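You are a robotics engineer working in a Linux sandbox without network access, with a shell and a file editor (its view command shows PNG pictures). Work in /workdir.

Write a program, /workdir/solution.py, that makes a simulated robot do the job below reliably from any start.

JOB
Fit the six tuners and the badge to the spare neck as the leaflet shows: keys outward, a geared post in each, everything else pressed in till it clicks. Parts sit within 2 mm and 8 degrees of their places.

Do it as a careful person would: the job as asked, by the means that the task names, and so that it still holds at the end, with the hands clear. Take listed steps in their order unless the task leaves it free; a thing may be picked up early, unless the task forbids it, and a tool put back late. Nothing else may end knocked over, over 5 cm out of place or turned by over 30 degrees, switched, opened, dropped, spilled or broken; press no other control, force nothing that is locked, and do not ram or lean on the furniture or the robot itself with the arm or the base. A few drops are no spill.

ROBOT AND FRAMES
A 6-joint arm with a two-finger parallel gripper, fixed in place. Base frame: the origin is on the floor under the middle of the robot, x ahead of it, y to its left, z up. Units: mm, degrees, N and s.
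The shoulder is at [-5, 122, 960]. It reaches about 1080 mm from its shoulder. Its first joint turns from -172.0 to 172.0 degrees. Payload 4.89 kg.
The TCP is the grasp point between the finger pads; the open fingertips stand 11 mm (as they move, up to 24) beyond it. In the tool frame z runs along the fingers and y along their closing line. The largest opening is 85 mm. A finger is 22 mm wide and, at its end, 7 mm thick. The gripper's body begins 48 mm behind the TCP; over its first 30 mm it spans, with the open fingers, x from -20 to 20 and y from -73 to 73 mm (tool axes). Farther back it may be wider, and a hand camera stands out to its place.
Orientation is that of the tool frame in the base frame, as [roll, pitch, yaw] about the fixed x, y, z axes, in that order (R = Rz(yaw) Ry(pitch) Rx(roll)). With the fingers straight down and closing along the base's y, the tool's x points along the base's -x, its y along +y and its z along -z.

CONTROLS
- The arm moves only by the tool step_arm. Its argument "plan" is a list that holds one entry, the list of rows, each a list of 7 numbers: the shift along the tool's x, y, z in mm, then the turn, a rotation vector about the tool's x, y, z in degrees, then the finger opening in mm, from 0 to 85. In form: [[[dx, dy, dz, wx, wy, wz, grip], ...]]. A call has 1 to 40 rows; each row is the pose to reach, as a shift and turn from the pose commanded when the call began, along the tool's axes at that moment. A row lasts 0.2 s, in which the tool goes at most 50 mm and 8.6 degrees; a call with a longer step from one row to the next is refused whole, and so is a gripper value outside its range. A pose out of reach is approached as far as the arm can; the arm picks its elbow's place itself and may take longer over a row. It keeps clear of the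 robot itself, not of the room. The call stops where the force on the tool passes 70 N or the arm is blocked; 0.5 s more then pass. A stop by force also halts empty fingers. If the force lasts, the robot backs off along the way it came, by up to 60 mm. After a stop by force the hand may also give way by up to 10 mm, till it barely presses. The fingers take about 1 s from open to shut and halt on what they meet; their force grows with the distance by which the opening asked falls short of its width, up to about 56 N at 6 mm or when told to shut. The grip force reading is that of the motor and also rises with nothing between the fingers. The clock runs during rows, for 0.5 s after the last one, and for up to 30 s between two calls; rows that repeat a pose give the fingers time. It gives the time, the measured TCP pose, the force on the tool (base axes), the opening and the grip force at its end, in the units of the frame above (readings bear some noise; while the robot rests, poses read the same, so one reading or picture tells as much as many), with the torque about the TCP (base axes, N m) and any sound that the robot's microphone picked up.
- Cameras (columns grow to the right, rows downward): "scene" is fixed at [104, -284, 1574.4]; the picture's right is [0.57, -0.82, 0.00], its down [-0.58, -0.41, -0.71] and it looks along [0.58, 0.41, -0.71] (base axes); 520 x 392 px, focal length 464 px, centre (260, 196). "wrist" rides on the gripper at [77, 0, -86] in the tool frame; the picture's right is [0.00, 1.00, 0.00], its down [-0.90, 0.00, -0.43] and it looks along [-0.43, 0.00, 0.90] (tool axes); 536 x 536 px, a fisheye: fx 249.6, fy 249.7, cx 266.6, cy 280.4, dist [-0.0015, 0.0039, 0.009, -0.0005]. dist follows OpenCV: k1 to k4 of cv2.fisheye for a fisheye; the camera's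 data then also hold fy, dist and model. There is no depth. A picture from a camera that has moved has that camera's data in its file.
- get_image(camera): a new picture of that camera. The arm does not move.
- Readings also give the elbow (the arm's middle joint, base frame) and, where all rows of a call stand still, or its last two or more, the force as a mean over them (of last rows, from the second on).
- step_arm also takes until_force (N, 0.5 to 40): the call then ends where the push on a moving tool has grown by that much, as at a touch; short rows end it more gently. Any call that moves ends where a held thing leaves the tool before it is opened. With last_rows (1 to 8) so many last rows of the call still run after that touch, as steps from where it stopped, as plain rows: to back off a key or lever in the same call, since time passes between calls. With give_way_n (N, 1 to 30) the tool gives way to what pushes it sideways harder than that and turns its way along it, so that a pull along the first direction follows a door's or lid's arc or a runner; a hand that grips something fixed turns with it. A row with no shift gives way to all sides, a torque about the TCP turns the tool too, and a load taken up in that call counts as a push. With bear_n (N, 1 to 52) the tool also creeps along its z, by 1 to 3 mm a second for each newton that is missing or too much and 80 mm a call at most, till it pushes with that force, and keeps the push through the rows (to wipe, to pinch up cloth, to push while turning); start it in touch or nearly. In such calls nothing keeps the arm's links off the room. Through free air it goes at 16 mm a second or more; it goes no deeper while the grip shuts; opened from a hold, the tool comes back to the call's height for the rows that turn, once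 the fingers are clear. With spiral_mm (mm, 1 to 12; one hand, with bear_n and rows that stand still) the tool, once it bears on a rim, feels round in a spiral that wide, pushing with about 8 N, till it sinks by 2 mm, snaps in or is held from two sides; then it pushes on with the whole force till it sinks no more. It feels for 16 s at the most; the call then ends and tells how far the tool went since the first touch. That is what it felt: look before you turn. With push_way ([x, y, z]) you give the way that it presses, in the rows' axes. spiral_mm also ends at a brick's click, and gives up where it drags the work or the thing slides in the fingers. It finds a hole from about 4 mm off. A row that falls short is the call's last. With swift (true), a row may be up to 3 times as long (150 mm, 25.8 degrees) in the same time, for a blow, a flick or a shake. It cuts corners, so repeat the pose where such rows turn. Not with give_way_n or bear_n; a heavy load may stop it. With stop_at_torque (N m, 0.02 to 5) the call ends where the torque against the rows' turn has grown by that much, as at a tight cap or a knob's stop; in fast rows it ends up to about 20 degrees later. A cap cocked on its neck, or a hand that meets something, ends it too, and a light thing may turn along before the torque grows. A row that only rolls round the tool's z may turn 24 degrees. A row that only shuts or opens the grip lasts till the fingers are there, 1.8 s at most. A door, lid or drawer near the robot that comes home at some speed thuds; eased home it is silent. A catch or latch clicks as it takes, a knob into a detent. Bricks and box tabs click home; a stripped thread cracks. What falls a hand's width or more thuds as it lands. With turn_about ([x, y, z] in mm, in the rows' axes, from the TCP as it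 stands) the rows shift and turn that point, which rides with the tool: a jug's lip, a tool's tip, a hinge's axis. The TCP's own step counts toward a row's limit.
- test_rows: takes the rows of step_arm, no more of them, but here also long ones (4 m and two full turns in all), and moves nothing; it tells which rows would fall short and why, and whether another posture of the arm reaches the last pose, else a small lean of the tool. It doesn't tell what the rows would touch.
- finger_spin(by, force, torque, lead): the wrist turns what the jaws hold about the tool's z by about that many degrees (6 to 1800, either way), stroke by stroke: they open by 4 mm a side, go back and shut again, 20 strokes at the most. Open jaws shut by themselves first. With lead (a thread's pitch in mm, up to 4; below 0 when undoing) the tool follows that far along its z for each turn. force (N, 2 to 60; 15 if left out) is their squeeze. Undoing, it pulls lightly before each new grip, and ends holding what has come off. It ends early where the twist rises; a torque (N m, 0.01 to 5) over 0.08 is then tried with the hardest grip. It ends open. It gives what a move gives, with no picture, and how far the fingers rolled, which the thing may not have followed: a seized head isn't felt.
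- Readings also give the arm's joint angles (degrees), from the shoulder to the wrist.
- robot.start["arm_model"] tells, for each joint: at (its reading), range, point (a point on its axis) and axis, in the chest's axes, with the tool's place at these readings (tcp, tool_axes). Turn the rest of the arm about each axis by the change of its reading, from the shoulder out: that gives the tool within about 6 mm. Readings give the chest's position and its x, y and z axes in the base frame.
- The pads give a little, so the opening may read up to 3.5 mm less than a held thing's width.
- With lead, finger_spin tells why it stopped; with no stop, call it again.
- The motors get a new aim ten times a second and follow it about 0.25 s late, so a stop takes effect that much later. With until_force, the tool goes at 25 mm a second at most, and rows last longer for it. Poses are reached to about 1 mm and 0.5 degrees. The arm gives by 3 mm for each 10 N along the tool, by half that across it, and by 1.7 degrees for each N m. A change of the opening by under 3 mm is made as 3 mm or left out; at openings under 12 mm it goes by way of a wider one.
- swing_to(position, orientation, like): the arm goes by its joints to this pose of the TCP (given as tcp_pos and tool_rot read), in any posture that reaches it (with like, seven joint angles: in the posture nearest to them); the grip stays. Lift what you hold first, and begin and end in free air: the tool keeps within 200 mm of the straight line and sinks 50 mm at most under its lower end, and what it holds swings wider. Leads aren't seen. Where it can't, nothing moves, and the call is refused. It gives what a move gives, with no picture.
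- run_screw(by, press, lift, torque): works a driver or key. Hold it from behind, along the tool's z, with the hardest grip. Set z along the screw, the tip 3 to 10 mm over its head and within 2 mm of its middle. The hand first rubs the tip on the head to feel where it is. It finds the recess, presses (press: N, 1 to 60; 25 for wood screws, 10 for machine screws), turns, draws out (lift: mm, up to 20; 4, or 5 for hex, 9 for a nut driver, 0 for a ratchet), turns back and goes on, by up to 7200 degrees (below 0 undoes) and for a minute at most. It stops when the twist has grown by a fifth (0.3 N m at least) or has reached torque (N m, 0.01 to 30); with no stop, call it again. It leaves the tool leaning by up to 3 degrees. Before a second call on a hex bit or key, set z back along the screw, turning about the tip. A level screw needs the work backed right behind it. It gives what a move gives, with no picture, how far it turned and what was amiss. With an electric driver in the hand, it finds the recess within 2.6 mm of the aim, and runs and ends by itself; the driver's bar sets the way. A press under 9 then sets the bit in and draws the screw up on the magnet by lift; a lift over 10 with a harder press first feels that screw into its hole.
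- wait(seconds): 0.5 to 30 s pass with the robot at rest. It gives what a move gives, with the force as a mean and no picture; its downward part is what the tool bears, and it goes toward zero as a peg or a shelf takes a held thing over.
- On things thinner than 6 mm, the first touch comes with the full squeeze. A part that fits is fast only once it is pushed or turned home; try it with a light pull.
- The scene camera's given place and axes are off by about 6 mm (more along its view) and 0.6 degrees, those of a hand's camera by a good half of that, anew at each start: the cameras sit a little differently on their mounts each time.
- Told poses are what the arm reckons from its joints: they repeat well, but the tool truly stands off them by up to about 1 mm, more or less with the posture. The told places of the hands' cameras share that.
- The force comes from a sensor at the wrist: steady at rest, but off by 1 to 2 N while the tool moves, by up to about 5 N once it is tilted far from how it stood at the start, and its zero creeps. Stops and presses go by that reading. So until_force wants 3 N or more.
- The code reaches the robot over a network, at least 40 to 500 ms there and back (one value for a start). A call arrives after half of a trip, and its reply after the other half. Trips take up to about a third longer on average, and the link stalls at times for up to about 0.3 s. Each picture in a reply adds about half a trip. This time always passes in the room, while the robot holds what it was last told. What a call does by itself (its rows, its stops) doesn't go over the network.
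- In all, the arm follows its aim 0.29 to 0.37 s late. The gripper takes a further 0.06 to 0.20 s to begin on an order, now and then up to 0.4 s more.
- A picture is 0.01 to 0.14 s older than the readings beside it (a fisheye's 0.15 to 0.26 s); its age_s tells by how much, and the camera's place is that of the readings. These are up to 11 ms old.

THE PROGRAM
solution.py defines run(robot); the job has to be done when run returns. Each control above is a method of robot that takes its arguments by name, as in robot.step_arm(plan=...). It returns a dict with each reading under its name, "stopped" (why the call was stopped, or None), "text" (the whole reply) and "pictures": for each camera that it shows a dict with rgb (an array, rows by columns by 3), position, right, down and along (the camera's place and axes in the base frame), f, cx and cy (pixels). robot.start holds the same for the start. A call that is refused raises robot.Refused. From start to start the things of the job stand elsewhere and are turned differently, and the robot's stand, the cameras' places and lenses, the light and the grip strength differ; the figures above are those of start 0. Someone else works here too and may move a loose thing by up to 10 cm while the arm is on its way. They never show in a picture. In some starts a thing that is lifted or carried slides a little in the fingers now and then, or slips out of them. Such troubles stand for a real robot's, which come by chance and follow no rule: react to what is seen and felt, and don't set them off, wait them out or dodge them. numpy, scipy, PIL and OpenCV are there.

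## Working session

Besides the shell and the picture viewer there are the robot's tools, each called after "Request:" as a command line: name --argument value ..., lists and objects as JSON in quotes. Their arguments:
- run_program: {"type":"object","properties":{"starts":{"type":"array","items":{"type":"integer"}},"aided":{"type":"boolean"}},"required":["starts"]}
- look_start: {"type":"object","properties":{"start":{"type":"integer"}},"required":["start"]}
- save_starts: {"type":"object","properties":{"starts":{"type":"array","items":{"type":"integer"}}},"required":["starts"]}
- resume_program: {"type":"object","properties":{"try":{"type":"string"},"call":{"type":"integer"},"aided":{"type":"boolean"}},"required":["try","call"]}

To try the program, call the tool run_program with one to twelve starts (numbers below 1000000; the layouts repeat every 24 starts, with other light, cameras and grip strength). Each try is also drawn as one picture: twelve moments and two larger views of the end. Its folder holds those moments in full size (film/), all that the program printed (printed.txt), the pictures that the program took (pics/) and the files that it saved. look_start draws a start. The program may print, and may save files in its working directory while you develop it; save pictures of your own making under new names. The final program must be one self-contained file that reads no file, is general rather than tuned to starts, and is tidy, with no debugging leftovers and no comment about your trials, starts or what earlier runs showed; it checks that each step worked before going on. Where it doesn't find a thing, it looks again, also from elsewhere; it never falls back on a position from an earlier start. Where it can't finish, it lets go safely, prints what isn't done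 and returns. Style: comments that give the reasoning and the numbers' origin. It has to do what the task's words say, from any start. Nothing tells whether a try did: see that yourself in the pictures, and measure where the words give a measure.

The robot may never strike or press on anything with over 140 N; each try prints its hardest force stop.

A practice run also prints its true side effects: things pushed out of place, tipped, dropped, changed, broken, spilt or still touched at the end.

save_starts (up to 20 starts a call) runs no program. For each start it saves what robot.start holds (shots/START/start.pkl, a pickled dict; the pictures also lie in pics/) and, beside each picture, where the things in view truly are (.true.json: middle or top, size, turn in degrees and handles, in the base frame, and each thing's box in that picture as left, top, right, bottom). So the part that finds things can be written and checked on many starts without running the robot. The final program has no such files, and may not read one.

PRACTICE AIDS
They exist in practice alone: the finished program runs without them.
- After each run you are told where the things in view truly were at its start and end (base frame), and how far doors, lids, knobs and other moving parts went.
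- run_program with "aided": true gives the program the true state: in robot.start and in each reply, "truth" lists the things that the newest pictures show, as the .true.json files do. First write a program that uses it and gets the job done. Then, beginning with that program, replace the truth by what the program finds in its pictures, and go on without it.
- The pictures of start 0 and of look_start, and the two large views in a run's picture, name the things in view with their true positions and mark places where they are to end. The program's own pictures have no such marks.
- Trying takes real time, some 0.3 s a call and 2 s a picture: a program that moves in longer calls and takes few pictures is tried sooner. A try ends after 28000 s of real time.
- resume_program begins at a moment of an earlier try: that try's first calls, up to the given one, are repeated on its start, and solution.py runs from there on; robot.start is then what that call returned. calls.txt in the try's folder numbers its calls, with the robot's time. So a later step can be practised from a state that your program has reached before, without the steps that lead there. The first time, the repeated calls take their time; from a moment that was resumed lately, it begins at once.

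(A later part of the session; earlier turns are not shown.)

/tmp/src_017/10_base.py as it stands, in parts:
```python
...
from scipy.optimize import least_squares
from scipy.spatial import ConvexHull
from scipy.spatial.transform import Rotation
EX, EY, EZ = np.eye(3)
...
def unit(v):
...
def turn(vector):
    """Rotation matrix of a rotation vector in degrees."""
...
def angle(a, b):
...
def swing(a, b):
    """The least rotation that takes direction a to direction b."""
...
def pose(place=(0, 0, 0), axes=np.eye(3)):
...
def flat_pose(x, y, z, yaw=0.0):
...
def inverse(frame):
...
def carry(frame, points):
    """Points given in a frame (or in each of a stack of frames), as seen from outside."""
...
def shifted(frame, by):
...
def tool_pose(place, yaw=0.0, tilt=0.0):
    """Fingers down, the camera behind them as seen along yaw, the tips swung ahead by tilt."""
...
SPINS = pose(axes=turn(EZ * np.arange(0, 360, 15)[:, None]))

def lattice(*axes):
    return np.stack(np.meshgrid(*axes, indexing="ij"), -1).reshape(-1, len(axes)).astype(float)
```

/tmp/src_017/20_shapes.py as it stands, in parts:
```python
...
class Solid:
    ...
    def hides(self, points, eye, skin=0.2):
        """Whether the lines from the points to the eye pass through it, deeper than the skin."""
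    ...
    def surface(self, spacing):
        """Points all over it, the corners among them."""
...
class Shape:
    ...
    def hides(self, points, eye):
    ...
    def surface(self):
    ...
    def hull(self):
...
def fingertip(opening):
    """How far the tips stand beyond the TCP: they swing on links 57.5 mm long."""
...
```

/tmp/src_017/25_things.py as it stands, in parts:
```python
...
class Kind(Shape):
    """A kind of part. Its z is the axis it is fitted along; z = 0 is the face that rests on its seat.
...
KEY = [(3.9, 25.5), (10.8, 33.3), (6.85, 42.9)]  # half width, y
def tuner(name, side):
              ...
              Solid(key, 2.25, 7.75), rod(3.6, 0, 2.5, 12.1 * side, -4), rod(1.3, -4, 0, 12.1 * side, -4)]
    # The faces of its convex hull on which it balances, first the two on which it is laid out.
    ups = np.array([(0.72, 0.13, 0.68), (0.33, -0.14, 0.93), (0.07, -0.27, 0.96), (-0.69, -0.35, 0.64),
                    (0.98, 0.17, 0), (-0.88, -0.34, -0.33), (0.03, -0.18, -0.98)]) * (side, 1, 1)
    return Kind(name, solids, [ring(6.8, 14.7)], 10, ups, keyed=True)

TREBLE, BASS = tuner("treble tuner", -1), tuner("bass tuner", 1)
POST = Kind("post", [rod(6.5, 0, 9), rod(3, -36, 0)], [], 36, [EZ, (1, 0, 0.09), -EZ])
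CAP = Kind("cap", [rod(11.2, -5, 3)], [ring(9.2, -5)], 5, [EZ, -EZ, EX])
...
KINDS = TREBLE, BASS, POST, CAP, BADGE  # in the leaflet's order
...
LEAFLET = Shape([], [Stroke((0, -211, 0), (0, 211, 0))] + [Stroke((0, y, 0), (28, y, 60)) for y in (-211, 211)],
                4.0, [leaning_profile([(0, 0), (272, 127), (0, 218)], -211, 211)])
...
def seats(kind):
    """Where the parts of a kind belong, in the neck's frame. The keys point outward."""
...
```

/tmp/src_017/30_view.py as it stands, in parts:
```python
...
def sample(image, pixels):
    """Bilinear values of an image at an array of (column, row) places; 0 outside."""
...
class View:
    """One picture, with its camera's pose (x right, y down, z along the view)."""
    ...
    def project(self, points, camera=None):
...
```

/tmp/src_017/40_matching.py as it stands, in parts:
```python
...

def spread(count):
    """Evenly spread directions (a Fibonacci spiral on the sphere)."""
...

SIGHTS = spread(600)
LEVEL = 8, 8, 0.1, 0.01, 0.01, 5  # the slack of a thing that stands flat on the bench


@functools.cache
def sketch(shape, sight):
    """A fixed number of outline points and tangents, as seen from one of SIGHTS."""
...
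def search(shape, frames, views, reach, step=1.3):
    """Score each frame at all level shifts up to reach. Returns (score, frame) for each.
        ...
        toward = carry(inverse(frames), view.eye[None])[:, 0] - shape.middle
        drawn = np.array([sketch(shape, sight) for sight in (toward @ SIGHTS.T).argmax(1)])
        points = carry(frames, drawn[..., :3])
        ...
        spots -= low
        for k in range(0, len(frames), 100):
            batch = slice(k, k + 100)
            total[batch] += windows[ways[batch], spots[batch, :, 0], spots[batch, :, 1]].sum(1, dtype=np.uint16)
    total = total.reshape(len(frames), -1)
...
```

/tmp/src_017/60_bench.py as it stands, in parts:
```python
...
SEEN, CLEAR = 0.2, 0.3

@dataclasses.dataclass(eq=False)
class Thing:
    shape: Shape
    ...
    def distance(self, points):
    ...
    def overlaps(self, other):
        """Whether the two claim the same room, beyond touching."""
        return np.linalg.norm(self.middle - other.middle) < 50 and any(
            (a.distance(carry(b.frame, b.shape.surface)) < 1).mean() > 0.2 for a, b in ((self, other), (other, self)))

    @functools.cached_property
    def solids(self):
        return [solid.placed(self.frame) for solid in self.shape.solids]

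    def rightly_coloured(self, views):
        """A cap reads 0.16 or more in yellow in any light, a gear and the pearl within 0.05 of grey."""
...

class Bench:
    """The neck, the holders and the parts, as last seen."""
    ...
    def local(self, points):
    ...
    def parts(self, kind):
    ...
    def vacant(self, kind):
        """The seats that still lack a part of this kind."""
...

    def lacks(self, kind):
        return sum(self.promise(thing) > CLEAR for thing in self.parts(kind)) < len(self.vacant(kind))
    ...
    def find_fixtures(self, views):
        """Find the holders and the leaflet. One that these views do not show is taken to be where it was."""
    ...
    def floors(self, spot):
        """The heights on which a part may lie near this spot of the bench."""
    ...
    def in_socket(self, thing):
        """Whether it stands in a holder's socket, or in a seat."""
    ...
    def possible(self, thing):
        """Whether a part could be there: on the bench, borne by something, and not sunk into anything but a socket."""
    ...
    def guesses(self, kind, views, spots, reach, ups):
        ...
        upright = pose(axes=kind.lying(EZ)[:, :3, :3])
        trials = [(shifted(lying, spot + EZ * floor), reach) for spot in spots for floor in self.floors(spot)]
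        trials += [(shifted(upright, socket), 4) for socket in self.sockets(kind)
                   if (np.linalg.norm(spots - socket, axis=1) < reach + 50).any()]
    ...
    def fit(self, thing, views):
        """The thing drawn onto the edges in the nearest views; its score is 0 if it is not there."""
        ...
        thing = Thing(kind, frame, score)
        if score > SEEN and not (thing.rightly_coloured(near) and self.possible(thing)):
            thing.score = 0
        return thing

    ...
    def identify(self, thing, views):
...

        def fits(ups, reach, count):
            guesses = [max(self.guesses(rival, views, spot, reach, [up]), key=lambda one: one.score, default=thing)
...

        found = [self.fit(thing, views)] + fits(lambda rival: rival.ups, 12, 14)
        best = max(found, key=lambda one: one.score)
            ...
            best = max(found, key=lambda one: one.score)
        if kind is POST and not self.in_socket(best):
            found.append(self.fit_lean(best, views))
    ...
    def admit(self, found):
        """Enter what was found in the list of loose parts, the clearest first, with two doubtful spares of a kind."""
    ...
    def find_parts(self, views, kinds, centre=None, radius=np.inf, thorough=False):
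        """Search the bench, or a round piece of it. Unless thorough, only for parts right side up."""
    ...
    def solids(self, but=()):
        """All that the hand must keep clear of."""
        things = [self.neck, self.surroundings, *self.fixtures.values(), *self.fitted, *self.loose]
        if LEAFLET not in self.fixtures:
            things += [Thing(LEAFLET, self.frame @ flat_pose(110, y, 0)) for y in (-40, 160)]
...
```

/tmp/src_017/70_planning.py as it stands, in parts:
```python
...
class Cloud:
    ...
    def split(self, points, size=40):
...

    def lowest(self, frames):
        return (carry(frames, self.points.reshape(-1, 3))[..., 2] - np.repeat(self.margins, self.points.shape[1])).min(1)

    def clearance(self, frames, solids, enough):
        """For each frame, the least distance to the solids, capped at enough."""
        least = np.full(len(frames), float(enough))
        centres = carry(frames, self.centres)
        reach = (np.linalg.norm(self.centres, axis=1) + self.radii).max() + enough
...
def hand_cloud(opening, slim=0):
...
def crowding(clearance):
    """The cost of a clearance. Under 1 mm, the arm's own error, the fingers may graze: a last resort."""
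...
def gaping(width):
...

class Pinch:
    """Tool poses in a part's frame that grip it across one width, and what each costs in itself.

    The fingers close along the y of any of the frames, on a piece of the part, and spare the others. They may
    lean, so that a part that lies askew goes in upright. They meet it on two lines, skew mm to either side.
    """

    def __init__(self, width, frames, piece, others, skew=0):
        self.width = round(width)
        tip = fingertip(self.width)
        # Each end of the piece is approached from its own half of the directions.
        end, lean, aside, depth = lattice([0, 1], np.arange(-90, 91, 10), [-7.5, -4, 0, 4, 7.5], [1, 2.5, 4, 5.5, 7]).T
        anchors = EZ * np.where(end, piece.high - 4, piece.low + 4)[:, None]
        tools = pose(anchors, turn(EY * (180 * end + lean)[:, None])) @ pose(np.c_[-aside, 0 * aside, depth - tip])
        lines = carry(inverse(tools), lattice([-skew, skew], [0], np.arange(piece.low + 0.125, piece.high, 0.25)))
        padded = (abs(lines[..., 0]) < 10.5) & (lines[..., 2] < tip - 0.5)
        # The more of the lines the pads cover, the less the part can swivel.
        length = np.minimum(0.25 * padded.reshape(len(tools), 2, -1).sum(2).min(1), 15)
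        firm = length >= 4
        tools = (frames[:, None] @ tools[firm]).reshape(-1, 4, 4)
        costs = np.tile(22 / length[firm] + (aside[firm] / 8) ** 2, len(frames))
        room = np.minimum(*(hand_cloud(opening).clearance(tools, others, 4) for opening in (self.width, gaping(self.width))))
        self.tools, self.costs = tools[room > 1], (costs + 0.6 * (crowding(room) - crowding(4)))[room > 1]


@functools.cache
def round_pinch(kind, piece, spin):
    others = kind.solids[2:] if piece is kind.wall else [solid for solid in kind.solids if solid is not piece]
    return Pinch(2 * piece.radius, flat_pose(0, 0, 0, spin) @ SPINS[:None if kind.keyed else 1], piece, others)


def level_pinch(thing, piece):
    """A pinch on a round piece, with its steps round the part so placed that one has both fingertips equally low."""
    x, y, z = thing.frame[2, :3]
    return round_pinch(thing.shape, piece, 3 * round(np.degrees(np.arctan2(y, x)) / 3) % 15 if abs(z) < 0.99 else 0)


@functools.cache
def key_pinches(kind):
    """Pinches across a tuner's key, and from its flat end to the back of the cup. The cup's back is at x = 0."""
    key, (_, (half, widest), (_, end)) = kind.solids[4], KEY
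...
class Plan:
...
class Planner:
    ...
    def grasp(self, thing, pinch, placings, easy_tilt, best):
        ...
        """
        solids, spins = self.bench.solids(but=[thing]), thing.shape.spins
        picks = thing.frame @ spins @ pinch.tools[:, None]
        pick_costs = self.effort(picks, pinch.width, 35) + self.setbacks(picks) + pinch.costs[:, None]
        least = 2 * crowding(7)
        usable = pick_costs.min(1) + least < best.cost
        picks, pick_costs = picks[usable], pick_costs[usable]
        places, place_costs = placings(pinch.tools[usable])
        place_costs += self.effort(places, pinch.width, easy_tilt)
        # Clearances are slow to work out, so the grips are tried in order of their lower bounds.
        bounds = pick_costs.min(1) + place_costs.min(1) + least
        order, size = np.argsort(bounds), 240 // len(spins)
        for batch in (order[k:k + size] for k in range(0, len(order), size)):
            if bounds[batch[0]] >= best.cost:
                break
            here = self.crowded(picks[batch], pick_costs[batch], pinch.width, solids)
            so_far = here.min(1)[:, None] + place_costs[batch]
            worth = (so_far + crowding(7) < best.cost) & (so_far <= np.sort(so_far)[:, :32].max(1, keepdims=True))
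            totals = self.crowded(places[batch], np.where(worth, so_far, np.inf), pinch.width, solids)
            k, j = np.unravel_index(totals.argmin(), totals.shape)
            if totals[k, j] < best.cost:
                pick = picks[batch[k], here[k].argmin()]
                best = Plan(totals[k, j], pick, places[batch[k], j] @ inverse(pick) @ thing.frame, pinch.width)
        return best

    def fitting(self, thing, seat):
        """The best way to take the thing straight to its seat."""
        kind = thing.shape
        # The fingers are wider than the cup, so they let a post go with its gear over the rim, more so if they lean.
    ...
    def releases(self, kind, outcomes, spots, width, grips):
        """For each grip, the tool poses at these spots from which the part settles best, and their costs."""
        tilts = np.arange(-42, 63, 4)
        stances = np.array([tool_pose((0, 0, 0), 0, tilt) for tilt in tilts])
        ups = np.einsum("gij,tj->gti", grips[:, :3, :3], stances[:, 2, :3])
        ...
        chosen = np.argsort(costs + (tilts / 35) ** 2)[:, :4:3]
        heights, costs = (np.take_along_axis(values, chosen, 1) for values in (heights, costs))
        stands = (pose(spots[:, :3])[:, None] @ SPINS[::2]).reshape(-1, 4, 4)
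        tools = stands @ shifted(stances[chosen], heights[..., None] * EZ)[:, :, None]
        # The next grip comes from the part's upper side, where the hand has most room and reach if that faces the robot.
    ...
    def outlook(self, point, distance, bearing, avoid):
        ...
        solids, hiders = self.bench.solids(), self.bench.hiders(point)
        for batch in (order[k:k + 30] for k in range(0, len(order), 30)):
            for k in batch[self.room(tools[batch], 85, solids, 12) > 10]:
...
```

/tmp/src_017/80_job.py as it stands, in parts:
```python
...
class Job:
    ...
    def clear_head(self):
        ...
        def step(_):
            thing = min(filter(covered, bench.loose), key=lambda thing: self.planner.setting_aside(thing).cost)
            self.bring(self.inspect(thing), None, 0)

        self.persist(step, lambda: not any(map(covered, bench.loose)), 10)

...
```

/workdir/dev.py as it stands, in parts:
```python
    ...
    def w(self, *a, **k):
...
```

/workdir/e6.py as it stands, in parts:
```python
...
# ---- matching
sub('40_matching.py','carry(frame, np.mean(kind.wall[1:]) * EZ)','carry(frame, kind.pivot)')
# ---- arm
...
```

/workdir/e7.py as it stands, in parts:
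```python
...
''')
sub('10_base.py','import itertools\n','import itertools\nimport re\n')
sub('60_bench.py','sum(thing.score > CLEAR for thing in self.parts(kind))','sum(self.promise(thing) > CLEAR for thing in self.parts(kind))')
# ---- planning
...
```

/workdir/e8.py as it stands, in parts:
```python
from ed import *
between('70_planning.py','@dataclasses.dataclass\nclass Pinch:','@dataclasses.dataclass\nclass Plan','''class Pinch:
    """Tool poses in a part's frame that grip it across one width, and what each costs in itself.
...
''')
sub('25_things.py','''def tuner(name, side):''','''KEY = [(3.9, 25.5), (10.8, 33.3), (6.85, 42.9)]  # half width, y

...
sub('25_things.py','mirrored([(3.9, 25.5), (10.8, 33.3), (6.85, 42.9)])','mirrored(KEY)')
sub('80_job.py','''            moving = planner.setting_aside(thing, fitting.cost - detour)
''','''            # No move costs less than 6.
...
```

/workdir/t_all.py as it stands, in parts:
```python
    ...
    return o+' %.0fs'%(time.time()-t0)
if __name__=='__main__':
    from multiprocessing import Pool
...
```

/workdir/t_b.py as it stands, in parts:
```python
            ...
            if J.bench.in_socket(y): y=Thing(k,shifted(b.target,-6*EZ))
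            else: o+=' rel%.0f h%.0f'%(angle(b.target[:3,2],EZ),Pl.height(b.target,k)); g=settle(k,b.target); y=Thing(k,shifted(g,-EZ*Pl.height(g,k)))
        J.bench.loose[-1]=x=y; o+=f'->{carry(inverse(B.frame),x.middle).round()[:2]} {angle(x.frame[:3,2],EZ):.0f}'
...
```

View /workdir/v/a.png

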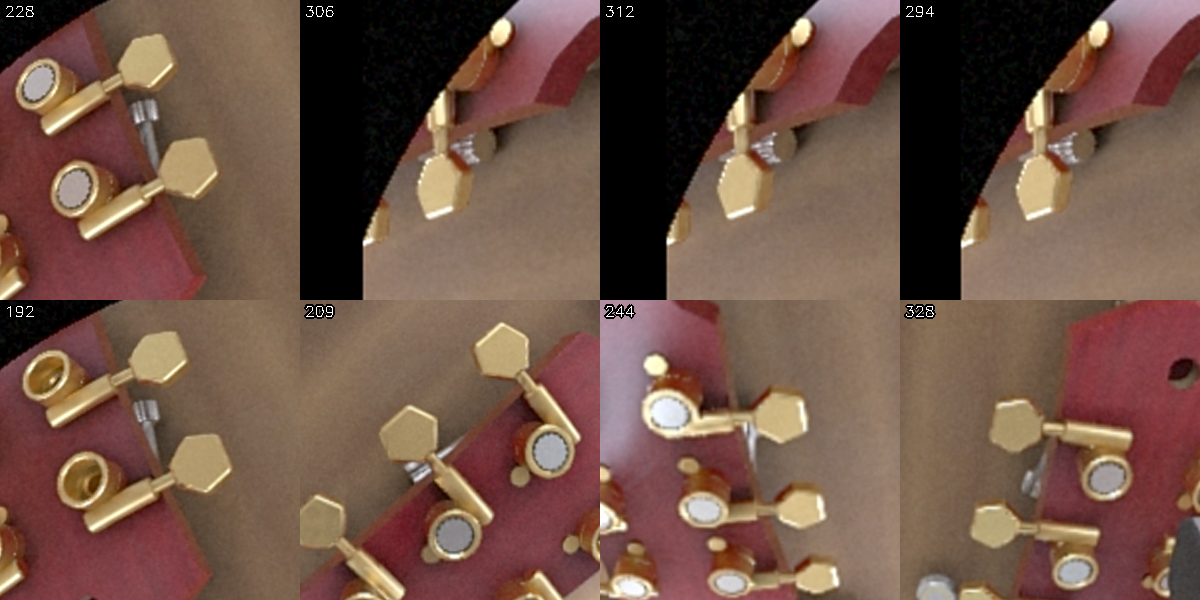

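```bash
cd /workdir && cat > t_k.py <<'E'
import re,glob,pickle,collections,numpy as np
R=collections.defaultdict(list)
for r in sorted(glob.glob('runs/01[457]_*')):
    try: D=pickle.load(open(r+'/dev.pkl','rb'))
    except Exception: continue
    Fi=np.linalg.inv(D['neck']); T={}
    for p in D['pics']:
        for t in p[3] or []: T[(t['name'],tuple(t['centre']))]=(Fi@np.r_[t['centre'],1])[:3]
    del D
    for l in open(r+'/dev.log'):
        m=re.search(r'<inspect <(\w+)[ a-z]* \[([^\]]*)\] tilt (\d+) key \S+ s([\d.]+)',l)
        if m:
            c=np.array(m[2].split(),float); real=any(m[1] in n and np.linalg.norm(c-x)<6 for (n,_),x in T.items())
            k='tuner' if m[1] in('treble','bass') else m[1]
            R[k,'up' if int(m[3])<(55 if k=='tuner' else 20) else 'other',real].append((float(m[4]),r[-10:].replace('_start','/')))
for k in sorted(R):
    v=sorted(R[k]); print(k,len(v),'median',v[len(v)//2][0],'low' if k[2] else 'high',v[:9] if k[2] else v[-9:])
E
python t_k.py
```

```text
('badge', 'other', False) 5 median 0.47 high [(0.39, '014/5'), (0.39, '014/5'), (0.47, '014/3'), (0.87, '014/3'), (0.88, '014/3')]
('badge', 'up', False) 9 median 0.58 high [(0.53, '014/3'), (0.54, '014/4'), (0.55, '014/1'), (0.57, '17/61'), (0.58, '014/3'), (0.58, '014/7'), (0.6, '014/7'), (0.63, '014/5'), (0.65, '17/59')]
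('badge', 'up', True) 1 median 0.58 low [(0.58, '014/6')]
('cap', 'other', False) 9 median 0.3 high [(0.23, '17/56'), (0.26, '17/56'), (0.26, '17/56'), (0.29, '17/56'), (0.3, '17/56'), (0.31, '17/56'), (0.32, '17/56'), (0.33, '17/56'), (0.39, '17/56')]
('cap', 'up', False) 10 median 0.59 high [(0.54, '17/61'), (0.56, '014/1'), (0.57, '014/1'), (0.58, '014/5'), (0.59, '014/3'), (0.62, '014/5'), (0.62, '17/59'), (0.64, '014/7'), (0.67, '014/7')]
('cap', 'up', True) 38 median 0.54 low [(0.35, '17/61'), (0.41, '17/61'), (0.44, '17/59'), (0.44, '17/61'), (0.45, '17/59'), (0.46, '014/4'), (0.46, '014/4'), (0.46, '17/61'), (0.48, '014/3')]
('post', 'other', False) 23 median 0.25 high [(0.27, '17/56'), (0.29, '15/34'), (0.29, '17/56'), (0.31, '17/56'), (0.33, '15/34'), (0.34, '15/34'), (0.35, '15/34'), (0.35, '15/34'), (0.39, '15/32')]
('post', 'other', True) 12 median 0.47 low [(0.35, '15/32'), (0.37, '15/32'), (0.4, '15/32'), (0.41, '15/32'), (0.41, '15/32'), (0.42, '15/32'), (0.47, '15/32'), (0.5, '15/32'), (0.5, '15/32')]
('post', 'up', False) 6 median 0.31 high [(0.22, '17/56'), (0.3, '17/56'), (0.31, '15/34'), (0.31, '15/34'), (0.31, '17/56'), (0.31, '17/56')]
('post', 'up', True) 69 median 0.49 low [(0.31, '014/3'), (0.35, '17/61'), (0.4, '17/61'), (0.41, '014/5'), (0.41, '15/32'), (0.42, '014/4'), (0.42, '014/6'), (0.42, '17/56'), (0.42, '17/61')]
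('tuner', 'other', False) 1 median 0.22 high [(0.22, '15/26')]
('tuner', 'other', True) 31 median 0.52 low [(0.26, '15/32'), (0.38, '15/32'), (0.39, '15/34'), (0.4, '15/34'), (0.4, '15/37'), (0.43, '17/61'), (0.45, '15/37'), (0.45, '17/61'), (0.47, '15/32')]
('tuner', 'up', False) 1 median 0.22 high [(0.22, '15/26')]
('tuner', 'up', True) 108 median 0.56 low [(0.22, '15/26'), (0.4, '014/6'), (0.43, '014/1'), (0.46, '17/61'), (0.47, '17/61'), (0.48, '014/3'), (0.48, '014/6'), (0.48, '15/32'), (0.48, '15/32')]
```

```bash
cd /workdir && export OMP_NUM_THREADS=1 OPENBLAS_NUM_THREADS=1 && cat > mkdet.py <<'E'
# detect everything in the recorded surveys of the 24 layouts with the current code
from lib import *
import resource
for s in map(int,sys.argv[1:]):
    F,V,T=survey(s,('sur','cal')); B=Bench(shifted(F,[0,0,-49])); t0=time.time()
    B.find_fixtures(V); B.find_parts(V,KINDS); B.find_parts(V,[k for k in KINDS if B.lacks(k)],thorough=True)
    pickle.dump((B.frame,[(list(B.USUAL).index(k),t.frame) for k,t in B.fixtures.items()],[(KINDS.index(t.shape),t.frame,t.score) for t in B.loose]),open(f'/workdir/det/{s}.pkl','wb'))
    print(s,len(V),len(B.fixtures),[' '.join('%.2f'%t.score for t in B.parts(k)[len(seats(k))-1:]) for k in KINDS],'%.0fs'%(time.time()-t0),resource.getrusage(0).ru_maxrss//1024,'MB',flush=True)
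E
mkdir -p det; (timeout 570 python mkdet.py 9 0 1 2 3 4 5 6 7 8 10 11 > /tmp/j1.txt 2>&1 &  timeout 570 python mkdet.py 12 13 14 15 16 17 18 19 20 21 22 23 > /tmp/j2.txt 2>&1; wait); cat /tmp/j1.txt /tmp/j2.txt
```

```text
9 27 4 ['0.52', '0.47', '0.36 0.30', '0.46 0.25', '0.59'] 41s 444 MB
0 29 4 ['0.44', '0.46', '0.37', '0.38 0.27 0.22', '0.63'] 29s 534 MB
1 28 4 ['0.43', '0.53', '0.46', '0.59 0.22 0.21', '0.56'] 33s 558 MB
2 29 4 ['0.48', '0.49', '0.38 0.28', '0.60 0.30', '0.47'] 24s 558 MB
3 27 4 ['0.47', '0.44 0.21', '0.31', '0.47', '0.55'] 27s 558 MB
4 27 4 ['0.42', '0.46', '0.35', '0.40', '0.56'] 24s 558 MB
5 29 4 ['0.54', '0.50', '0.43 0.26', '0.58 0.29', '0.63'] 27s 558 MB
6 27 4 ['0.34', '0.44 0.21', '0.37 0.21', '0.52 0.20 0.20', '0.56'] 27s 559 MB
7 27 4 ['0.41 0.21', '0.48', '0.33 0.31 0.23', '0.53', '0.66'] 25s 559 MB
8 29 4 ['0.31', '0.48 0.23', '0.39 0.25 0.21', '0.58 0.26 0.22', '0.54 0.23'] 26s 559 MB
10 27 4 ['0.51', '0.61 0.28', '0.41', '0.70 0.25 0.24', '0.73'] 25s 561 MB
11 28 4 ['0.47', '0.52', '0.41', '0.52 0.30', '0.69'] 27s 561 MB
12 26 4 ['0.51', '0.43', '0.27', '0.64 0.24', '0.62'] 36s 416 MB
13 27 4 ['0.46', '0.41', '0.30 0.20', '0.46 0.26 0.20', '0.53'] 31s 515 MB
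14 29 4 ['0.51', '0.55', '0.43 0.29', '0.56 0.28 0.24', '0.66'] 26s 540 MB
15 27 4 ['0.45', '0.42', '0.37', '0.39 0.26', '0.42'] 36s 560 MB
16 24 4 ['0.39 0.20', '0.27', '0.37 0.27 0.21', '0.52 0.34', '0.44'] 36s 560 MB
17 24 4 ['0.34', '0.32', '0.27 0.22', '0.29 0.27 0.24', '0.36 0.23'] 42s 560 MB
18 28 4 ['0.43', '0.51 0.22', '0.46 0.25 0.24', '0.47 0.21', '0.53'] 31s 560 MB
19 29 4 ['0.43', '0.49', '0.46 0.25', '0.41 0.28 0.27', '0.55'] 30s 561 MB
20 27 4 ['0.51', '0.48', '0.48 0.21', '0.49 0.23', '0.78'] 25s 564 MB
21 29 4 ['0.43', '0.52 0.28', '0.41 0.26', '0.52 0.22 0.22', '0.64'] 28s 564 MB
22 24 4 ['0.44', '0.43 0.20', '0.42 0.20', '0.55', '0.60 0.21'] 24s 564 MB
23 29 4 ['0.47', '0.39', '0.37 0.23', '0.47 0.25 0.23', '0.50 0.24'] 24s 564 MB
```

```bash
cd /workdir && export OMP_NUM_THREADS=1 OPENBLAS_NUM_THREADS=1 && cat > t_p.py <<'E'
# play the job's planning through on the detected layouts, without the robot
from lib import *
import resource
def settle(kind,f):
    levers=kind.surface.mean(0)-kind.hull; u=u0=f[2,:3]
    if kind.keyed and angle(kind.ups,u).min()<9: u=kind.ups[angle(kind.ups,u).argmin()]
    else:
      for _ in range(600):
        h=levers@u; w=np.exp((h-h.max())/.1); u=unit(u-.002*w@levers/w.sum())
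    R=f[:3,:3]@swing(u,u0); m=carry(f,kind.middle); return pose(m-R@kind.middle,R)
def det(s):
    F,fx,L=pickle.load(open(f'/workdir/det/{s}.pkl','rb')); B=Bench(F)
    B.fixtures={list(B.USUAL)[k]:Thing(list(B.USUAL)[k],f) for k,f in fx}; B.loose=[Thing(KINDS[k],f,c) for k,f,c in L]; B.admit([])
    return job_of(s,B)
def play(s,only=None):
    J=det(s); B=J.bench; Pl=J.planner; out=[]; T0=time.time()
    def bring(x,seat,detour):
        t0=time.time(); k=x.shape
        p,a=J.plan(x,seat,detour); b=a if a.cost<p.cost else p
        o=show(B,x).replace(' tuner','')+f" {'fit' if b is p else 'aside' if b.width else 'DRAG'}(%.0f w%d t%.0f/%.0f%s)"%(b.cost,b.width,angle(b.pick[:3,2],-EZ),angle((b.target@inverse(x.frame)@b.pick)[:3,2],-EZ),' SLIM' if Pl.slim else '')
        B.loose.remove(x)
        if b is p: B.fitted.append(Thing(k,seat))
        else:
            y=Thing(k,b.target,x.score)
            if b.width:
                if B.in_socket(y): y=Thing(k,shifted(b.target,-6*EZ),x.score)
                else: o+=' rel%.0f h%.0f'%(angle(b.target[:3,2],EZ),Pl.height(b.target,k)); g=settle(k,b.target); y=Thing(k,shifted(g,-EZ*Pl.height(g,k)),x.score)
            B.loose.append(y); o+=f'->{B.local(y.middle).round()[:2]} {angle(y.frame[:3,2],EZ):.0f}'
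        if (b is not p and not (k is POST and b.cost<9)) or b.cost>16 or time.time()-t0>15: out.append('   '+o+' %.0fs'%(time.time()-t0))
    def persist(step,done,tries):
        for a in range(min(tries,6)):
            try:
                if done(): return True
                step(a)
            except Setback as e: out.append('   SETBACK '+str(e))
        return done()
    def inspect(x): B.tried.append(x.middle); return x
    J.bring,J.persist,J.inspect,J.survey,J.finish=bring,persist,inspect,lambda *a:None,lambda *a:False
    try:
        J.clear_head(); out.append('   --cleared')
        for k in only or KINDS:
            while B.vacant(k): J.fit_one(k)
    except Setback as e: out.append('   FAILED '+str(e))
    print(s,'%.0fs'%(time.time()-T0),resource.getrusage(0).ru_maxrss//1024,'MB\n'+'\n'.join(out),flush=True)
if __name__=='__main__':
    for s in map(int,sys.argv[1:]): play(s)
E
(ulimit -v 3500000; timeout 280 python t_p.py 9 2>&1 | tail -12; timeout 280 python t_p.py 12 2>&1 | tail -12)
```

```text
9 129s 1272 MB
   --cleared
   <bass [-51.9 108.1   8.2] tilt 48 key -19 s0.53> DRAG(70 w0 t0/0)->[-72. 108.] 48 13s
   <bass [-71.9 108.2   8.2] tilt 48 key -19 s0.53> fit(17 w18 t53/10) 0s
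12 113s 1272 MB
   --cleared
   <treble [-45.9 301.6  12.3] tilt 49 key 111 s0.51> aside(34 w18 t33/46) rel34 h-0->[-164.  455.] 48 1s
   <treble [-163.5  455.2   11.9] tilt 48 key 132 s0.51> fit(19 w18 t12/50) 8s
   <bass [72.5 41.3 12.1] tilt 48 key -94 s0.54> aside(25 w18 t27/46) rel14 h0->[-136.  422.] 21 1s
```

```bash
cd /workdir && export OMP_NUM_THREADS=1 OPENBLAS_NUM_THREADS=1 && cat > t_g.py <<'E'
from lib import *
import collections
def feats(t,views):
    kind=t.shape; out=[]
    P=np.vstack([s.surface(2.4) for s in kind.solids[:2]]); ax=P*(0,0,1)
    for v in views:
        eye=carry(inverse(t.frame),v.eye); m=~kind.hides(P,eye)
        px=v.project(carry(t.frame,.7*P[m]+.3*ax[m])); blue=v.log[...,2]-v.log[...,0]
        inner=sample(blue,px)
        c=v.project(t.middle); r=40*250/np.linalg.norm(v.eye-t.middle); a=np.linspace(0,6.28,80)[:,None]
        ring=c+np.r_[np.c_[np.cos(a),np.sin(a)]*r,np.c_[np.cos(a),np.sin(a)]*r*.7]
        out.append((np.median(inner),np.median(sample(blue,ring)),np.median(blue[v.usable>0])))
    o=np.array(out); return np.median(o[:,0]),np.median(o[:,0]-o[:,1]),np.median(o[:,0]-o[:,2])
for r in sys.argv[1:]:
    D=pickle.load(open(f'runs/{r}/dev.pkl','rb')); o=collections.defaultdict(list); B=Bench(D['neck'])
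    for i,k,a,b in D['last']:
        if KINDS[k] is not POST: continue
        t=Thing(POST,a); V=[View(p,T@D['mount'],T,w) for p,T,w,_ in D['pics'][i-3:i]]
        tr=[x for j in range(i-3,i+1) for x in D['pics'][j][3] or [] if np.linalg.norm(x['centre']-t.middle)<5 and 'post' in x['name']]
        o['real' if tr else 'GHOST','up' if a[2,2]>.9 else 'lying'].append(np.round(np.array(feats(t,V))*100).astype(int).tolist())
    for k,v in sorted(o.items()): print(r,*k,str(v).replace(', ',' '),flush=True)
E
python t_g.py 014_start1 014_start3 014_start4 014_start5 014_start6 014_start7 015_start32 015_start34 017_start56 017_start59 017_start61
```

```text
014_start1 real up [[-28 38 33] [-33 29 25] [-31 33 27] [-30 33 30] [-29 34 30] [-27 33 29] [-29 35 29]]
014_start3 real up [[-31 35 32] [-29 31 26] [-34 31 24] [-30 35 34] [-43 28 22] [-44 17 1]]
014_start4 real lying [[0 45 47]]
014_start4 real up [[-23 23 23] [-6 36 40] [-21 29 26] [-26 22 18] [-37 4 6] [-17 30 31] [-13 36 28] [-16 25 27] [-17 26 29]]
014_start5 real up [[-25 28 29] [-19 28 35] [-23 33 33] [-24 31 31] [-25 25 29] [-29 27 25]]
014_start6 real up [[-26 38 31] [-30 25 21] [-28 34 28] [-31 23 25] [-27 33 29] [-27 29 27]]
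014_start7 real up [[-59 3 2] [-31 36 30] [-43 21 19] [-42 24 19] [-42 17 18] [-43 19 16]]
015_start32 GHOST lying [[-1 24 41] [-17 10 24] [-16 43 26]]
015_start32 real lying [[1 26 46] [2 28 44] [1 42 49] [-19 39 32] [-16 38 36] [-32 24 -10] [-13 19 33] [-13 19 35]]
015_start32 real up [[-32 18 14] [-29 25 23] [-13 11 30] [-30 8 13] [-41 23 9] [-28 30 16]]
015_start34 GHOST lying [[-29 54 41] [-84 -1 -16] [-84 1 -15]]
015_start34 GHOST up [[-81 4 -13] [-85 1 -17]]
015_start34 real up [[-34 36 33] [-47 25 24]]
017_start56 GHOST lying [[-72 -14 -27] [-3 40 30] [-45 -1 1] [-44 2 0] [-37 5 8] [-28 14 16] [-48 3 -4]]
017_start56 GHOST up [[-19 29 24] [-54 -2 -10] [-61 -4 -16] [-49 -1 -3]]
017_start56 real up [[-31 21 15] [-22 22 21] [-20 22 23] [-20 28 27] [-25 23 19] [-20 29 19] [-28 20 8]]
017_start59 real up [[-27 18 17] [-19 28 21] [-22 24 22] [-17 26 27] [-27 14 17] [-23 15 19]]
017_start61 real up [[-39 32 26] [-47 28 20] [-43 27 26] [-34 31 32] [-39 28 26] [-40 27 23]]
```

```bash
cd /workdir && cat > e9.py <<'E'
from ed import *
sub('10_base.py','from scipy.spatial import ConvexHull','from scipy.spatial import ConvexHull, KDTree')
sub('10_base.py','''def lattice(*axes):''','''def blocks(rows, size):
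    """The rows in blocks, so that the arrays worked out from them stay small."""
    return [rows[k:k + size] for k in range(0, len(rows), size)]


def lattice(*axes):''')
sub('25_things.py','''(0.98, 0.17, 0), (-0.88, -0.34, -0.33), (0.03, -0.18, -0.98)]) * (side, 1, 1)''',
 '''(0.98, 0.17, 0), (0.73, 0.18, -0.66), (-0.88, -0.34, -0.33), (0.03, -0.18, -0.98)]) * (side, 1, 1)''')
sub('25_things.py','''    # The faces of its convex hull on which it balances, first the two on which it is laid out.''','''    # The faces of its convex hull on which it balances, the two commonest first.''')
sub('40_matching.py','''SIGHTS = spread(600)
''','''SIGHTS = spread(600)
SIGHT_TREE = KDTree(SIGHTS)
''')
sub('40_matching.py','''@functools.cache
def sketch(''','''def nearest_sight(directions):
    return SIGHT_TREE.query(unit(directions))[1]


@functools.cache
def sketch(''')
sub('40_matching.py','(toward @ SIGHTS.T).argmax(1)','nearest_sight(toward)')

# ---- planning
between('70_planning.py','''        least = np.full(len(frames), float(enough))
        centres''','''        centres = carry''','''        if len(frames) > 400:
            return np.concatenate([self.clearance(block, solids, enough) for block in blocks(frames, 400)])
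        least = np.full(len(frames), float(enough))
''')
between('70_planning.py','class Pinch:','@dataclasses.dataclass\nclass Plan','''class Pinch:
    """Tool poses in a part's frame that grip it across one width, and what each costs in itself.

    The fingers close along the y of any of the frames, on a piece that spans from low to high in their z, and
    spare the other pieces. They may lean, so that a part that lies askew goes in upright. They meet the piece
    on two lines, skew mm to either side.
    """

    def __init__(self, width, frames, low, high, others, skew=0):
        self.width = round(width)
        tip = fingertip(self.width)
        # Each end of the piece is approached from its own half of the directions.
        end, lean, aside, depth = lattice([0, 1], np.arange(-90, 91, 10), [-7.5, -4, 0, 4, 7.5], [1, 2.5, 4, 5.5, 7]).T
        anchors = EZ * np.where(end, high - 4, low + 4)[:, None]
        tools = pose(anchors, turn(EY * (180 * end + lean)[:, None])) @ pose(np.c_[-aside, 0 * aside, depth - tip])
        lines = carry(inverse(tools), lattice([-skew, skew], [0], np.arange(low + 0.125, high, 0.25)))
        padded = (abs(lines[..., 0]) < 10.5) & (lines[..., 2] < tip - 0.5)
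        # The more of the lines the pads cover, the less the part can swivel.
        length = np.minimum(0.25 * padded.reshape(len(tools), 2, -1).sum(2).min(1), 15)
        firm = length >= 4
        tools = (frames[:, None] @ tools[firm]).reshape(-1, 4, 4)
        costs = np.tile(22 / length[firm] + (aside[firm] / 8) ** 2, len(frames))
        room = np.minimum(*(hand_cloud(opening).clearance(tools, others, 4) for opening in (self.width, gaping(self.width))))
        self.tools, self.costs = tools[room > 1], (costs + 0.6 * (crowding(room) - crowding(4)))[room > 1]


@functools.cache
def round_pinch(kind, piece, spin):
    others = kind.solids[2:] if piece is kind.wall else [solid for solid in kind.solids if solid is not piece]
    frames = flat_pose(0, 0, 0, spin) @ SPINS[:None if kind.keyed else 1]
    return Pinch(2 * piece.radius, frames, piece.low, piece.high, others)


def level_pinch(thing, piece):
    """A pinch on a round piece, with its steps round the part so placed that one has both fingertips equally low."""
    x, y, z = thing.frame[2, :3]
    return round_pinch(thing.shape, piece, 3 * round(np.degrees(np.arctan2(y, x)) / 3) % 15 if abs(z) < 0.99 else 0)


@functools.cache
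def key_pinches(kind):
    """Pinches on a tuner's key: on its faces, across its edges, and from its flat end to the back of the cup."""
    cup, spigot, barrel, _, key, *tab = kind.solids
    _, (half, widest), (_, end) = KEY
    x, back, both_ways = key.corners[:, 0].mean(), -cup.radius, SPINS[::12]
    faces = pose((x, widest, (key.low + key.high) / 2), np.array([EY, EZ, EX]).T)
    edges = flat_pose(x, widest, 0, 90)
    ends = flat_pose(3 * np.sign(x), (end + back) / 2, 0)  # the cup's back is at x = 0, the key's end at 4.6 or more
    others = [spigot, barrel, *tab]
    return [Pinch(key.high - key.low, faces @ both_ways, 2 - half, half - 2, [cup] + others, skew=3),
            Pinch(2 * half, edges @ both_ways, key.low, key.high, [cup] + others),
            Pinch(end - back, ends @ both_ways, key.low, key.high, others, skew=3)]


''')
between('70_planning.py','''        solids, spins = self.bench.solids(but=[thing]), thing.shape.spins
''','''    def fitting(''','''        solids, spins = self.bench.solids(but=[thing]), thing.shape.spins
        picks = thing.frame @ spins @ pinch.tools[:, None]
        pick_costs = self.effort(picks, pinch.width, 35) + self.setbacks(picks) + pinch.costs[:, None]

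        def placed(grips):
            places, costs = placings(pinch.tools[grips])
            return places, costs + self.effort(places, pinch.width, easy_tilt)

        # Clearances are slow to work out, so the grips are tried in order of their lower bounds.
        bounds = pick_costs.min(1) + 2 * crowding(7)
        for grips in blocks(np.flatnonzero(bounds < best.cost), 100):
            bounds[grips] += placed(grips)[1].min(1)
        for grips in blocks(np.argsort(bounds), 120 // len(spins)):
            if bounds[grips[0]] >= best.cost:
                break
            here = self.crowded(picks[grips], pick_costs[grips], pinch.width, solids)
            places, so_far = placed(grips)
            so_far += here.min(1)[:, None]
            worth = (so_far + crowding(7) < best.cost) & (so_far <= np.sort(so_far)[:, :32].max(1, keepdims=True))
            totals = self.crowded(places, np.where(worth, so_far, np.inf), pinch.width, solids)
            k, j = np.unravel_index(totals.argmin(), totals.shape)
            if totals[k, j] < best.cost:
                pick = picks[grips[k], here[k].argmin()]
                best = Plan(totals[k, j], pick, places[k, j] @ inverse(pick) @ thing.frame, pinch.width)
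        return best

''')
between('70_planning.py','''        tilts = np.arange(-42, 63, 4)
''','''        heights, costs = (np.take''','''        ups = np.einsum("gij,tj->gti", grips[:, :3, :3], STANCES[:, 2, :3])
        # The TCP's height as the part touches the bench, and as the hand comes within 2 mm of it.
        resting = (ups * grips[:, None, :3, 3]).sum(2) - (ups @ kind.hull.T).min(2)
        heights = np.maximum(resting, 2 - lowest_of_hand(gaping(width), self.slim))
        costs = outcomes[nearest_sight(ups)] + (heights - resting) / 2 + abs(STANCES[:, 2, 1]) * 4
        chosen = np.argsort(costs + (angle(STANCES[:, :3, 2], -EZ) / 35) ** 2)[:, :6:5]
''')
sub('70_planning.py','shifted(stances[chosen], heights[..., None] * EZ)','shifted(STANCES[chosen], heights[..., None] * EZ)')
between('70_planning.py','''    def lowest(self, frames):''','''    def clearance(''','')
sub('70_planning.py','''@functools.cache
def part_cloud(kind):''','''# The ways the hand may be held to let a part go: tilted ahead or back, and to either side.
STANCES = np.array([tool_pose((0, 0, 0), 0, tilt) @ pose(axes=turn(EX * aside))
                    for tilt, aside in lattice(np.arange(-42, 63, 4), [-42, -21, 0, 21, 42])])
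STANCES = STANCES[angle(STANCES[:, :3, 2], -EZ) < 63]


@functools.cache
def lowest_of_hand(opening, slim):
    """How high the hand's lowest point is over the TCP in each of STANCES."""
    cloud = hand_cloud(opening, slim)
    return (cloud.points @ STANCES[:, 2, :3].T - cloud.margins[:, None, None]).min((0, 1))


@functools.cache
def part_cloud(kind):''')
sub('70_planning.py','''for batch in (order[k:k + 30] for k in range(0, len(order), 30)):''','''for batch in blocks(order, 30):''')
sub('40_matching.py','''        for k in range(0, len(frames), 100):
            batch = slice(k, k + 100)
''','''        for batch in blocks(np.arange(len(frames)), 100):
''')

# ---- perception
between('60_bench.py','''        return np.linalg.norm(self.middle - other.middle) < 50 and any(''','''    @functools.cached_property
    def solids''','''        if np.linalg.norm(self.middle - other.middle) > 60:
            return False
        gaps = [a.distance(carry(b.frame, b.shape.surface)) for a, b in ((self, other), (other, self))]
        return any((gap < 1).mean() > 0.2 or (gap < -1).mean() > 0.04 for gap in gaps)

''')
between('60_bench.py','''    def rightly_coloured(''','''class Bench:''','''    def colour_match(self, views):
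        """How far its colour bears out that it is what it seems, from 0 to 1. A tuner's edges need no help."""
        kind, middle = self.shape, self.middle
        if kind.keyed:
            return 1
        points, yellows, blues = kind.wall.surface(2.4), [], []
        for view in views:
            shown = points[~kind.hides(points, carry(inverse(self.frame), view.eye))]
            own, around = (np.median(sample(view.log, view.project(places)), 0) for places in
                           (carry(self.frame, 0.8 * shown + 0.2 * kind.pivot), middle + 35 * SPINS[:, :3, 0]))
            yellows.append(own @ (-1, 2, -1))
            blues.append((own - around) @ (-1, 0, 1))
        # A cap reads 0.16 or more in yellow in any light, a gear and the pearl within 0.05 of grey.
        if kind is CAP:
            return np.median(yellows) > 0.11
        # Those two are about 0.25 bluer than the wood round them, except in glare or by the leaflet.
        return (abs(np.median(yellows)) < 0.11) * (1 if np.median(blues) > 0.08 else 0.7)


''')
sub('60_bench.py','''        if score > SEEN and not (thing.rightly_coloured(near) and self.possible(thing)):
            thing.score = 0
''','''        if score > SEEN:
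            thing.score *= self.possible(thing) and thing.colour_match(near)
''')
between('60_bench.py','''        def fits(ups, reach, count):''','''        if kind is POST and not self.in_socket(best)''','''        # A tuner may lean on something in any way; 100 ways up are 20 degrees apart.
        guesses = [max(self.guesses(rival, views, spot, 24, [up]), key=lambda one: one.score, default=thing)
                   for rival in ((TREBLE, BASS) if kind.keyed else (kind,)) for up in rival.all_ups]
        found = [self.fit(guess, views) for guess in [thing] + sorted(guesses, key=lambda one: -one.score)[:20]]
        best = max(found, key=lambda one: one.score)
''')
E
python e9.py && grep -n "ups" src/*.py | cut -c1-170
```

```text
src/25_things.py:10:    it travels inside its seat. ups tells which of its directions points up in each way it can lie on a level face.
src/25_things.py:14:    def __init__(self, name, solids, marks, lead, ups, keyed=False):
src/25_things.py:18:        self.ups, self.keyed = unit(ups), keyed
src/25_things.py:41:    ups = np.array([(0.72, 0.13, 0.68), (0.33, -0.14, 0.93), (0.07, -0.27, 0.96), (-0.69, -0.35, 0.64),
src/25_things.py:43:    return Kind(name, solids, [ring(6.8, 14.7)], 10, ups, keyed=True)
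src/60_bench.py:175:    def guesses(self, kind, views, spots, reach, ups):
src/60_bench.py:177:        lying = np.concatenate([kind.lying(up) for up in ups])
src/60_bench.py:222:                   for rival in ((TREBLE, BASS) if kind.keyed else (kind,)) for up in rival.all_ups]
src/60_bench.py:275:                guesses = self.guesses(kind, views, spots, 24, kind.ups[:None if thorough else 2])
src/60_bench.py:277:                guesses = self.guesses(kind, views, tiles, 21, kind.ups[:None if thorough else 1])
src/70_planning.py:8:    def __init__(self, *groups):
src/70_planning.py:10:        bundles = [(bundle, margin) for points, margin in groups for bundle in self.split(points)]
src/70_planning.py:85:    levers, ups = kind.surface.mean(0) - kind.hull, SIGHTS
src/70_planning.py:87:        heights = ups @ levers.T
src/70_planning.py:89:        ups = unit(ups - 0.002 * touching @ levers / touching.sum(1, keepdims=True))
src/70_planning.py:92:    costs = uprighting(np.where(ups[:, 2] < -0.2, -1, ups[:, 2]))
src/70_planning.py:290:        ups = np.einsum("gij,tj->gti", grips[:, :3, :3], STANCES[:, 2, :3])
src/70_planning.py:292:        resting = (ups * grips[:, None, :3, 3]).sum(2) - (ups @ kind.hull.T).min(2)
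src/70_planning.py:294:        costs = outcomes[nearest_sight(ups)] + (heights - resting) / 2 + abs(STANCES[:, 2, 1]) * 4
src/70_planning.py:300:        tops = (tools @ inverse(grips)[:, None, None])[..., :3, :3] @ kind.ups[0]
```

```bash
cd /workdir && cat > e10.py <<'E'
from ed import *
s=open('src/40_matching.py').read(); i=s.index('def spread(count):'); j=s.index('SIGHTS = spread(600)'); fn=s[i:j]
open('src/40_matching.py','w').write(s[:i]+s[j:])
sub('10_base.py','def blocks(rows, size):',fn+'def blocks(rows, size):')
between('25_things.py','''    # The faces of its convex hull''','''TREBLE, BASS =''','''    # It balances on eight faces of its convex hull, and may lean on something in any way: 100 are 20 degrees apart.
    ups = np.array([(0.72, 0.13, 0.68), (0.33, -0.14, 0.93), (0.07, -0.27, 0.96), (-0.69, -0.35, 0.64),
                    (0.98, 0.17, 0), (0.73, 0.18, -0.66), (-0.88, -0.34, -0.33), (0.03, -0.18, -0.98)]) * (side, 1, 1)
    return Kind(name, solids, [ring(6.8, 14.7)], 10, np.vstack([ups, spread(100)]), keyed=True)


''')
sub('25_things.py','''ups tells which of its directions points up in each way it can lie on a level face.
    Only a keyed part has a right way round.''','''ups tells which of its directions points up in each way it can lie, the right
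    side up first. Only a keyed part has a right way round.''')
sub('60_bench.py','''        # A tuner may lean on something in any way; 100 ways up are 20 degrees apart.
''','')
sub('60_bench.py','rival.all_ups','rival.ups')
sub('60_bench.py','kind.ups[:None if thorough else 2]','kind.ups[:None if thorough else 4]')
sub('60_bench.py','''        trials = [(shifted(lying, spot + EZ * floor), reach) for spot in spots for floor in self.floors(spot)]
''','''        trials = [(shifted(frames, spot + EZ * floor), reach)
                  for spot in spots for floor in self.floors(spot) for frames in blocks(lying, 400)]
''')
sub('60_bench.py','''    def lacks(self, kind):''','''    def likely(self):
        """The loose parts without the doubtful spares: a kind has only as many as it has vacant seats."""
        return [thing for kind in KINDS
                for thing in sorted(self.parts(kind), key=lambda thing: -thing.score)[:len(self.vacant(kind))]]

    def lacks(self, kind):''')
sub('60_bench.py','*self.fitted, *self.loose]\n        if LEAFLET','*self.fitted, *self.likely()]\n        if LEAFLET')
sub('80_job.py','filter(covered, bench.loose)','filter(covered, bench.likely())')
sub('80_job.py','map(covered, bench.loose)','map(covered, bench.likely())')
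E
python e10.py; export OMP_NUM_THREADS=1 OPENBLAS_NUM_THREADS=1; sed -i 's/if kind.keyed and angle(kind.ups,u).min()<9: u=kind.ups\[angle(kind.ups,u).argmin()\]/if kind.keyed and angle(kind.ups[:8],u).min()<9: u=kind.ups[angle(kind.ups[:8],u).argmin()]/' t_p.py; (timeout 570 python t_p.py 8 9 10 > /tmp/j1.txt 2>&1 &  timeout 570 python t_p.py 12 13 21 > /tmp/j2.txt 2>&1; wait); cat /tmp/j1.txt /tmp/j2.txt
```

```text
8 93s 139 MB
   --cleared
   <treble [-59.6 256.1  12. ] tilt 48 key -157 s0.54> aside(44 w6 t49/30) rel90 h0->[-188.  527.] 90 10s
   <treble [-188.2  526.7   15.9] tilt 90 key -45 s0.54> fit(16 w18 t60/30) 2s
9 84s 173 MB
   --cleared
   <bass [-51.9 108.1   8.2] tilt 48 key -19 s0.53> DRAG(70 w0 t0/0)->[-72. 108.] 48 8s
   <bass [-71.9 108.2   8.2] tilt 48 key -19 s0.53> fit(17 w18 t53/10) 0s
10 93s 173 MB
   --cleared
   <bass [-61.8 269.3  12.4] tilt 47 key 166 s0.63> aside(35 w6 t46/14) rel90 h0->[-181.  495.] 90 4s
   <bass [-181.   494.8   16. ] tilt 90 key 150 s0.63> aside(28 w6 t0/6) rel90 h0->[-181.  495.] 90 1s
   <bass [-180.9  494.7   16. ] tilt 90 key 150 s0.63> fit(18 w18 t50/40) 0s
12 93s 141 MB
   --cleared
   <treble [-45.9 301.6  12.3] tilt 49 key 111 s0.51> aside(34 w18 t33/46) rel34 h-0->[-164.  455.] 48 1s
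   <treble [-163.5  455.2   11.9] tilt 48 key 132 s0.51> fit(19 w18 t12/50) 5s
   <bass [72.5 41.3 12.1] tilt 48 key -94 s0.54> aside(25 w18 t27/34) rel26 h0->[-141.  421.] 21 1s
13 73s 141 MB
   --cleared
21 91s 146 MB
   --cleared
```

Request:
save_starts --starts '[56,58,61]'

```text
shots/56: start.pkl, pics/000_scene.true.json, pics/000_wrist.true.json
shots/58: start.pkl, pics/000_scene.true.json, pics/000_wrist.true.json
shots/61: start.pkl, pics/000_scene.true.json, pics/000_wrist.true.json
```

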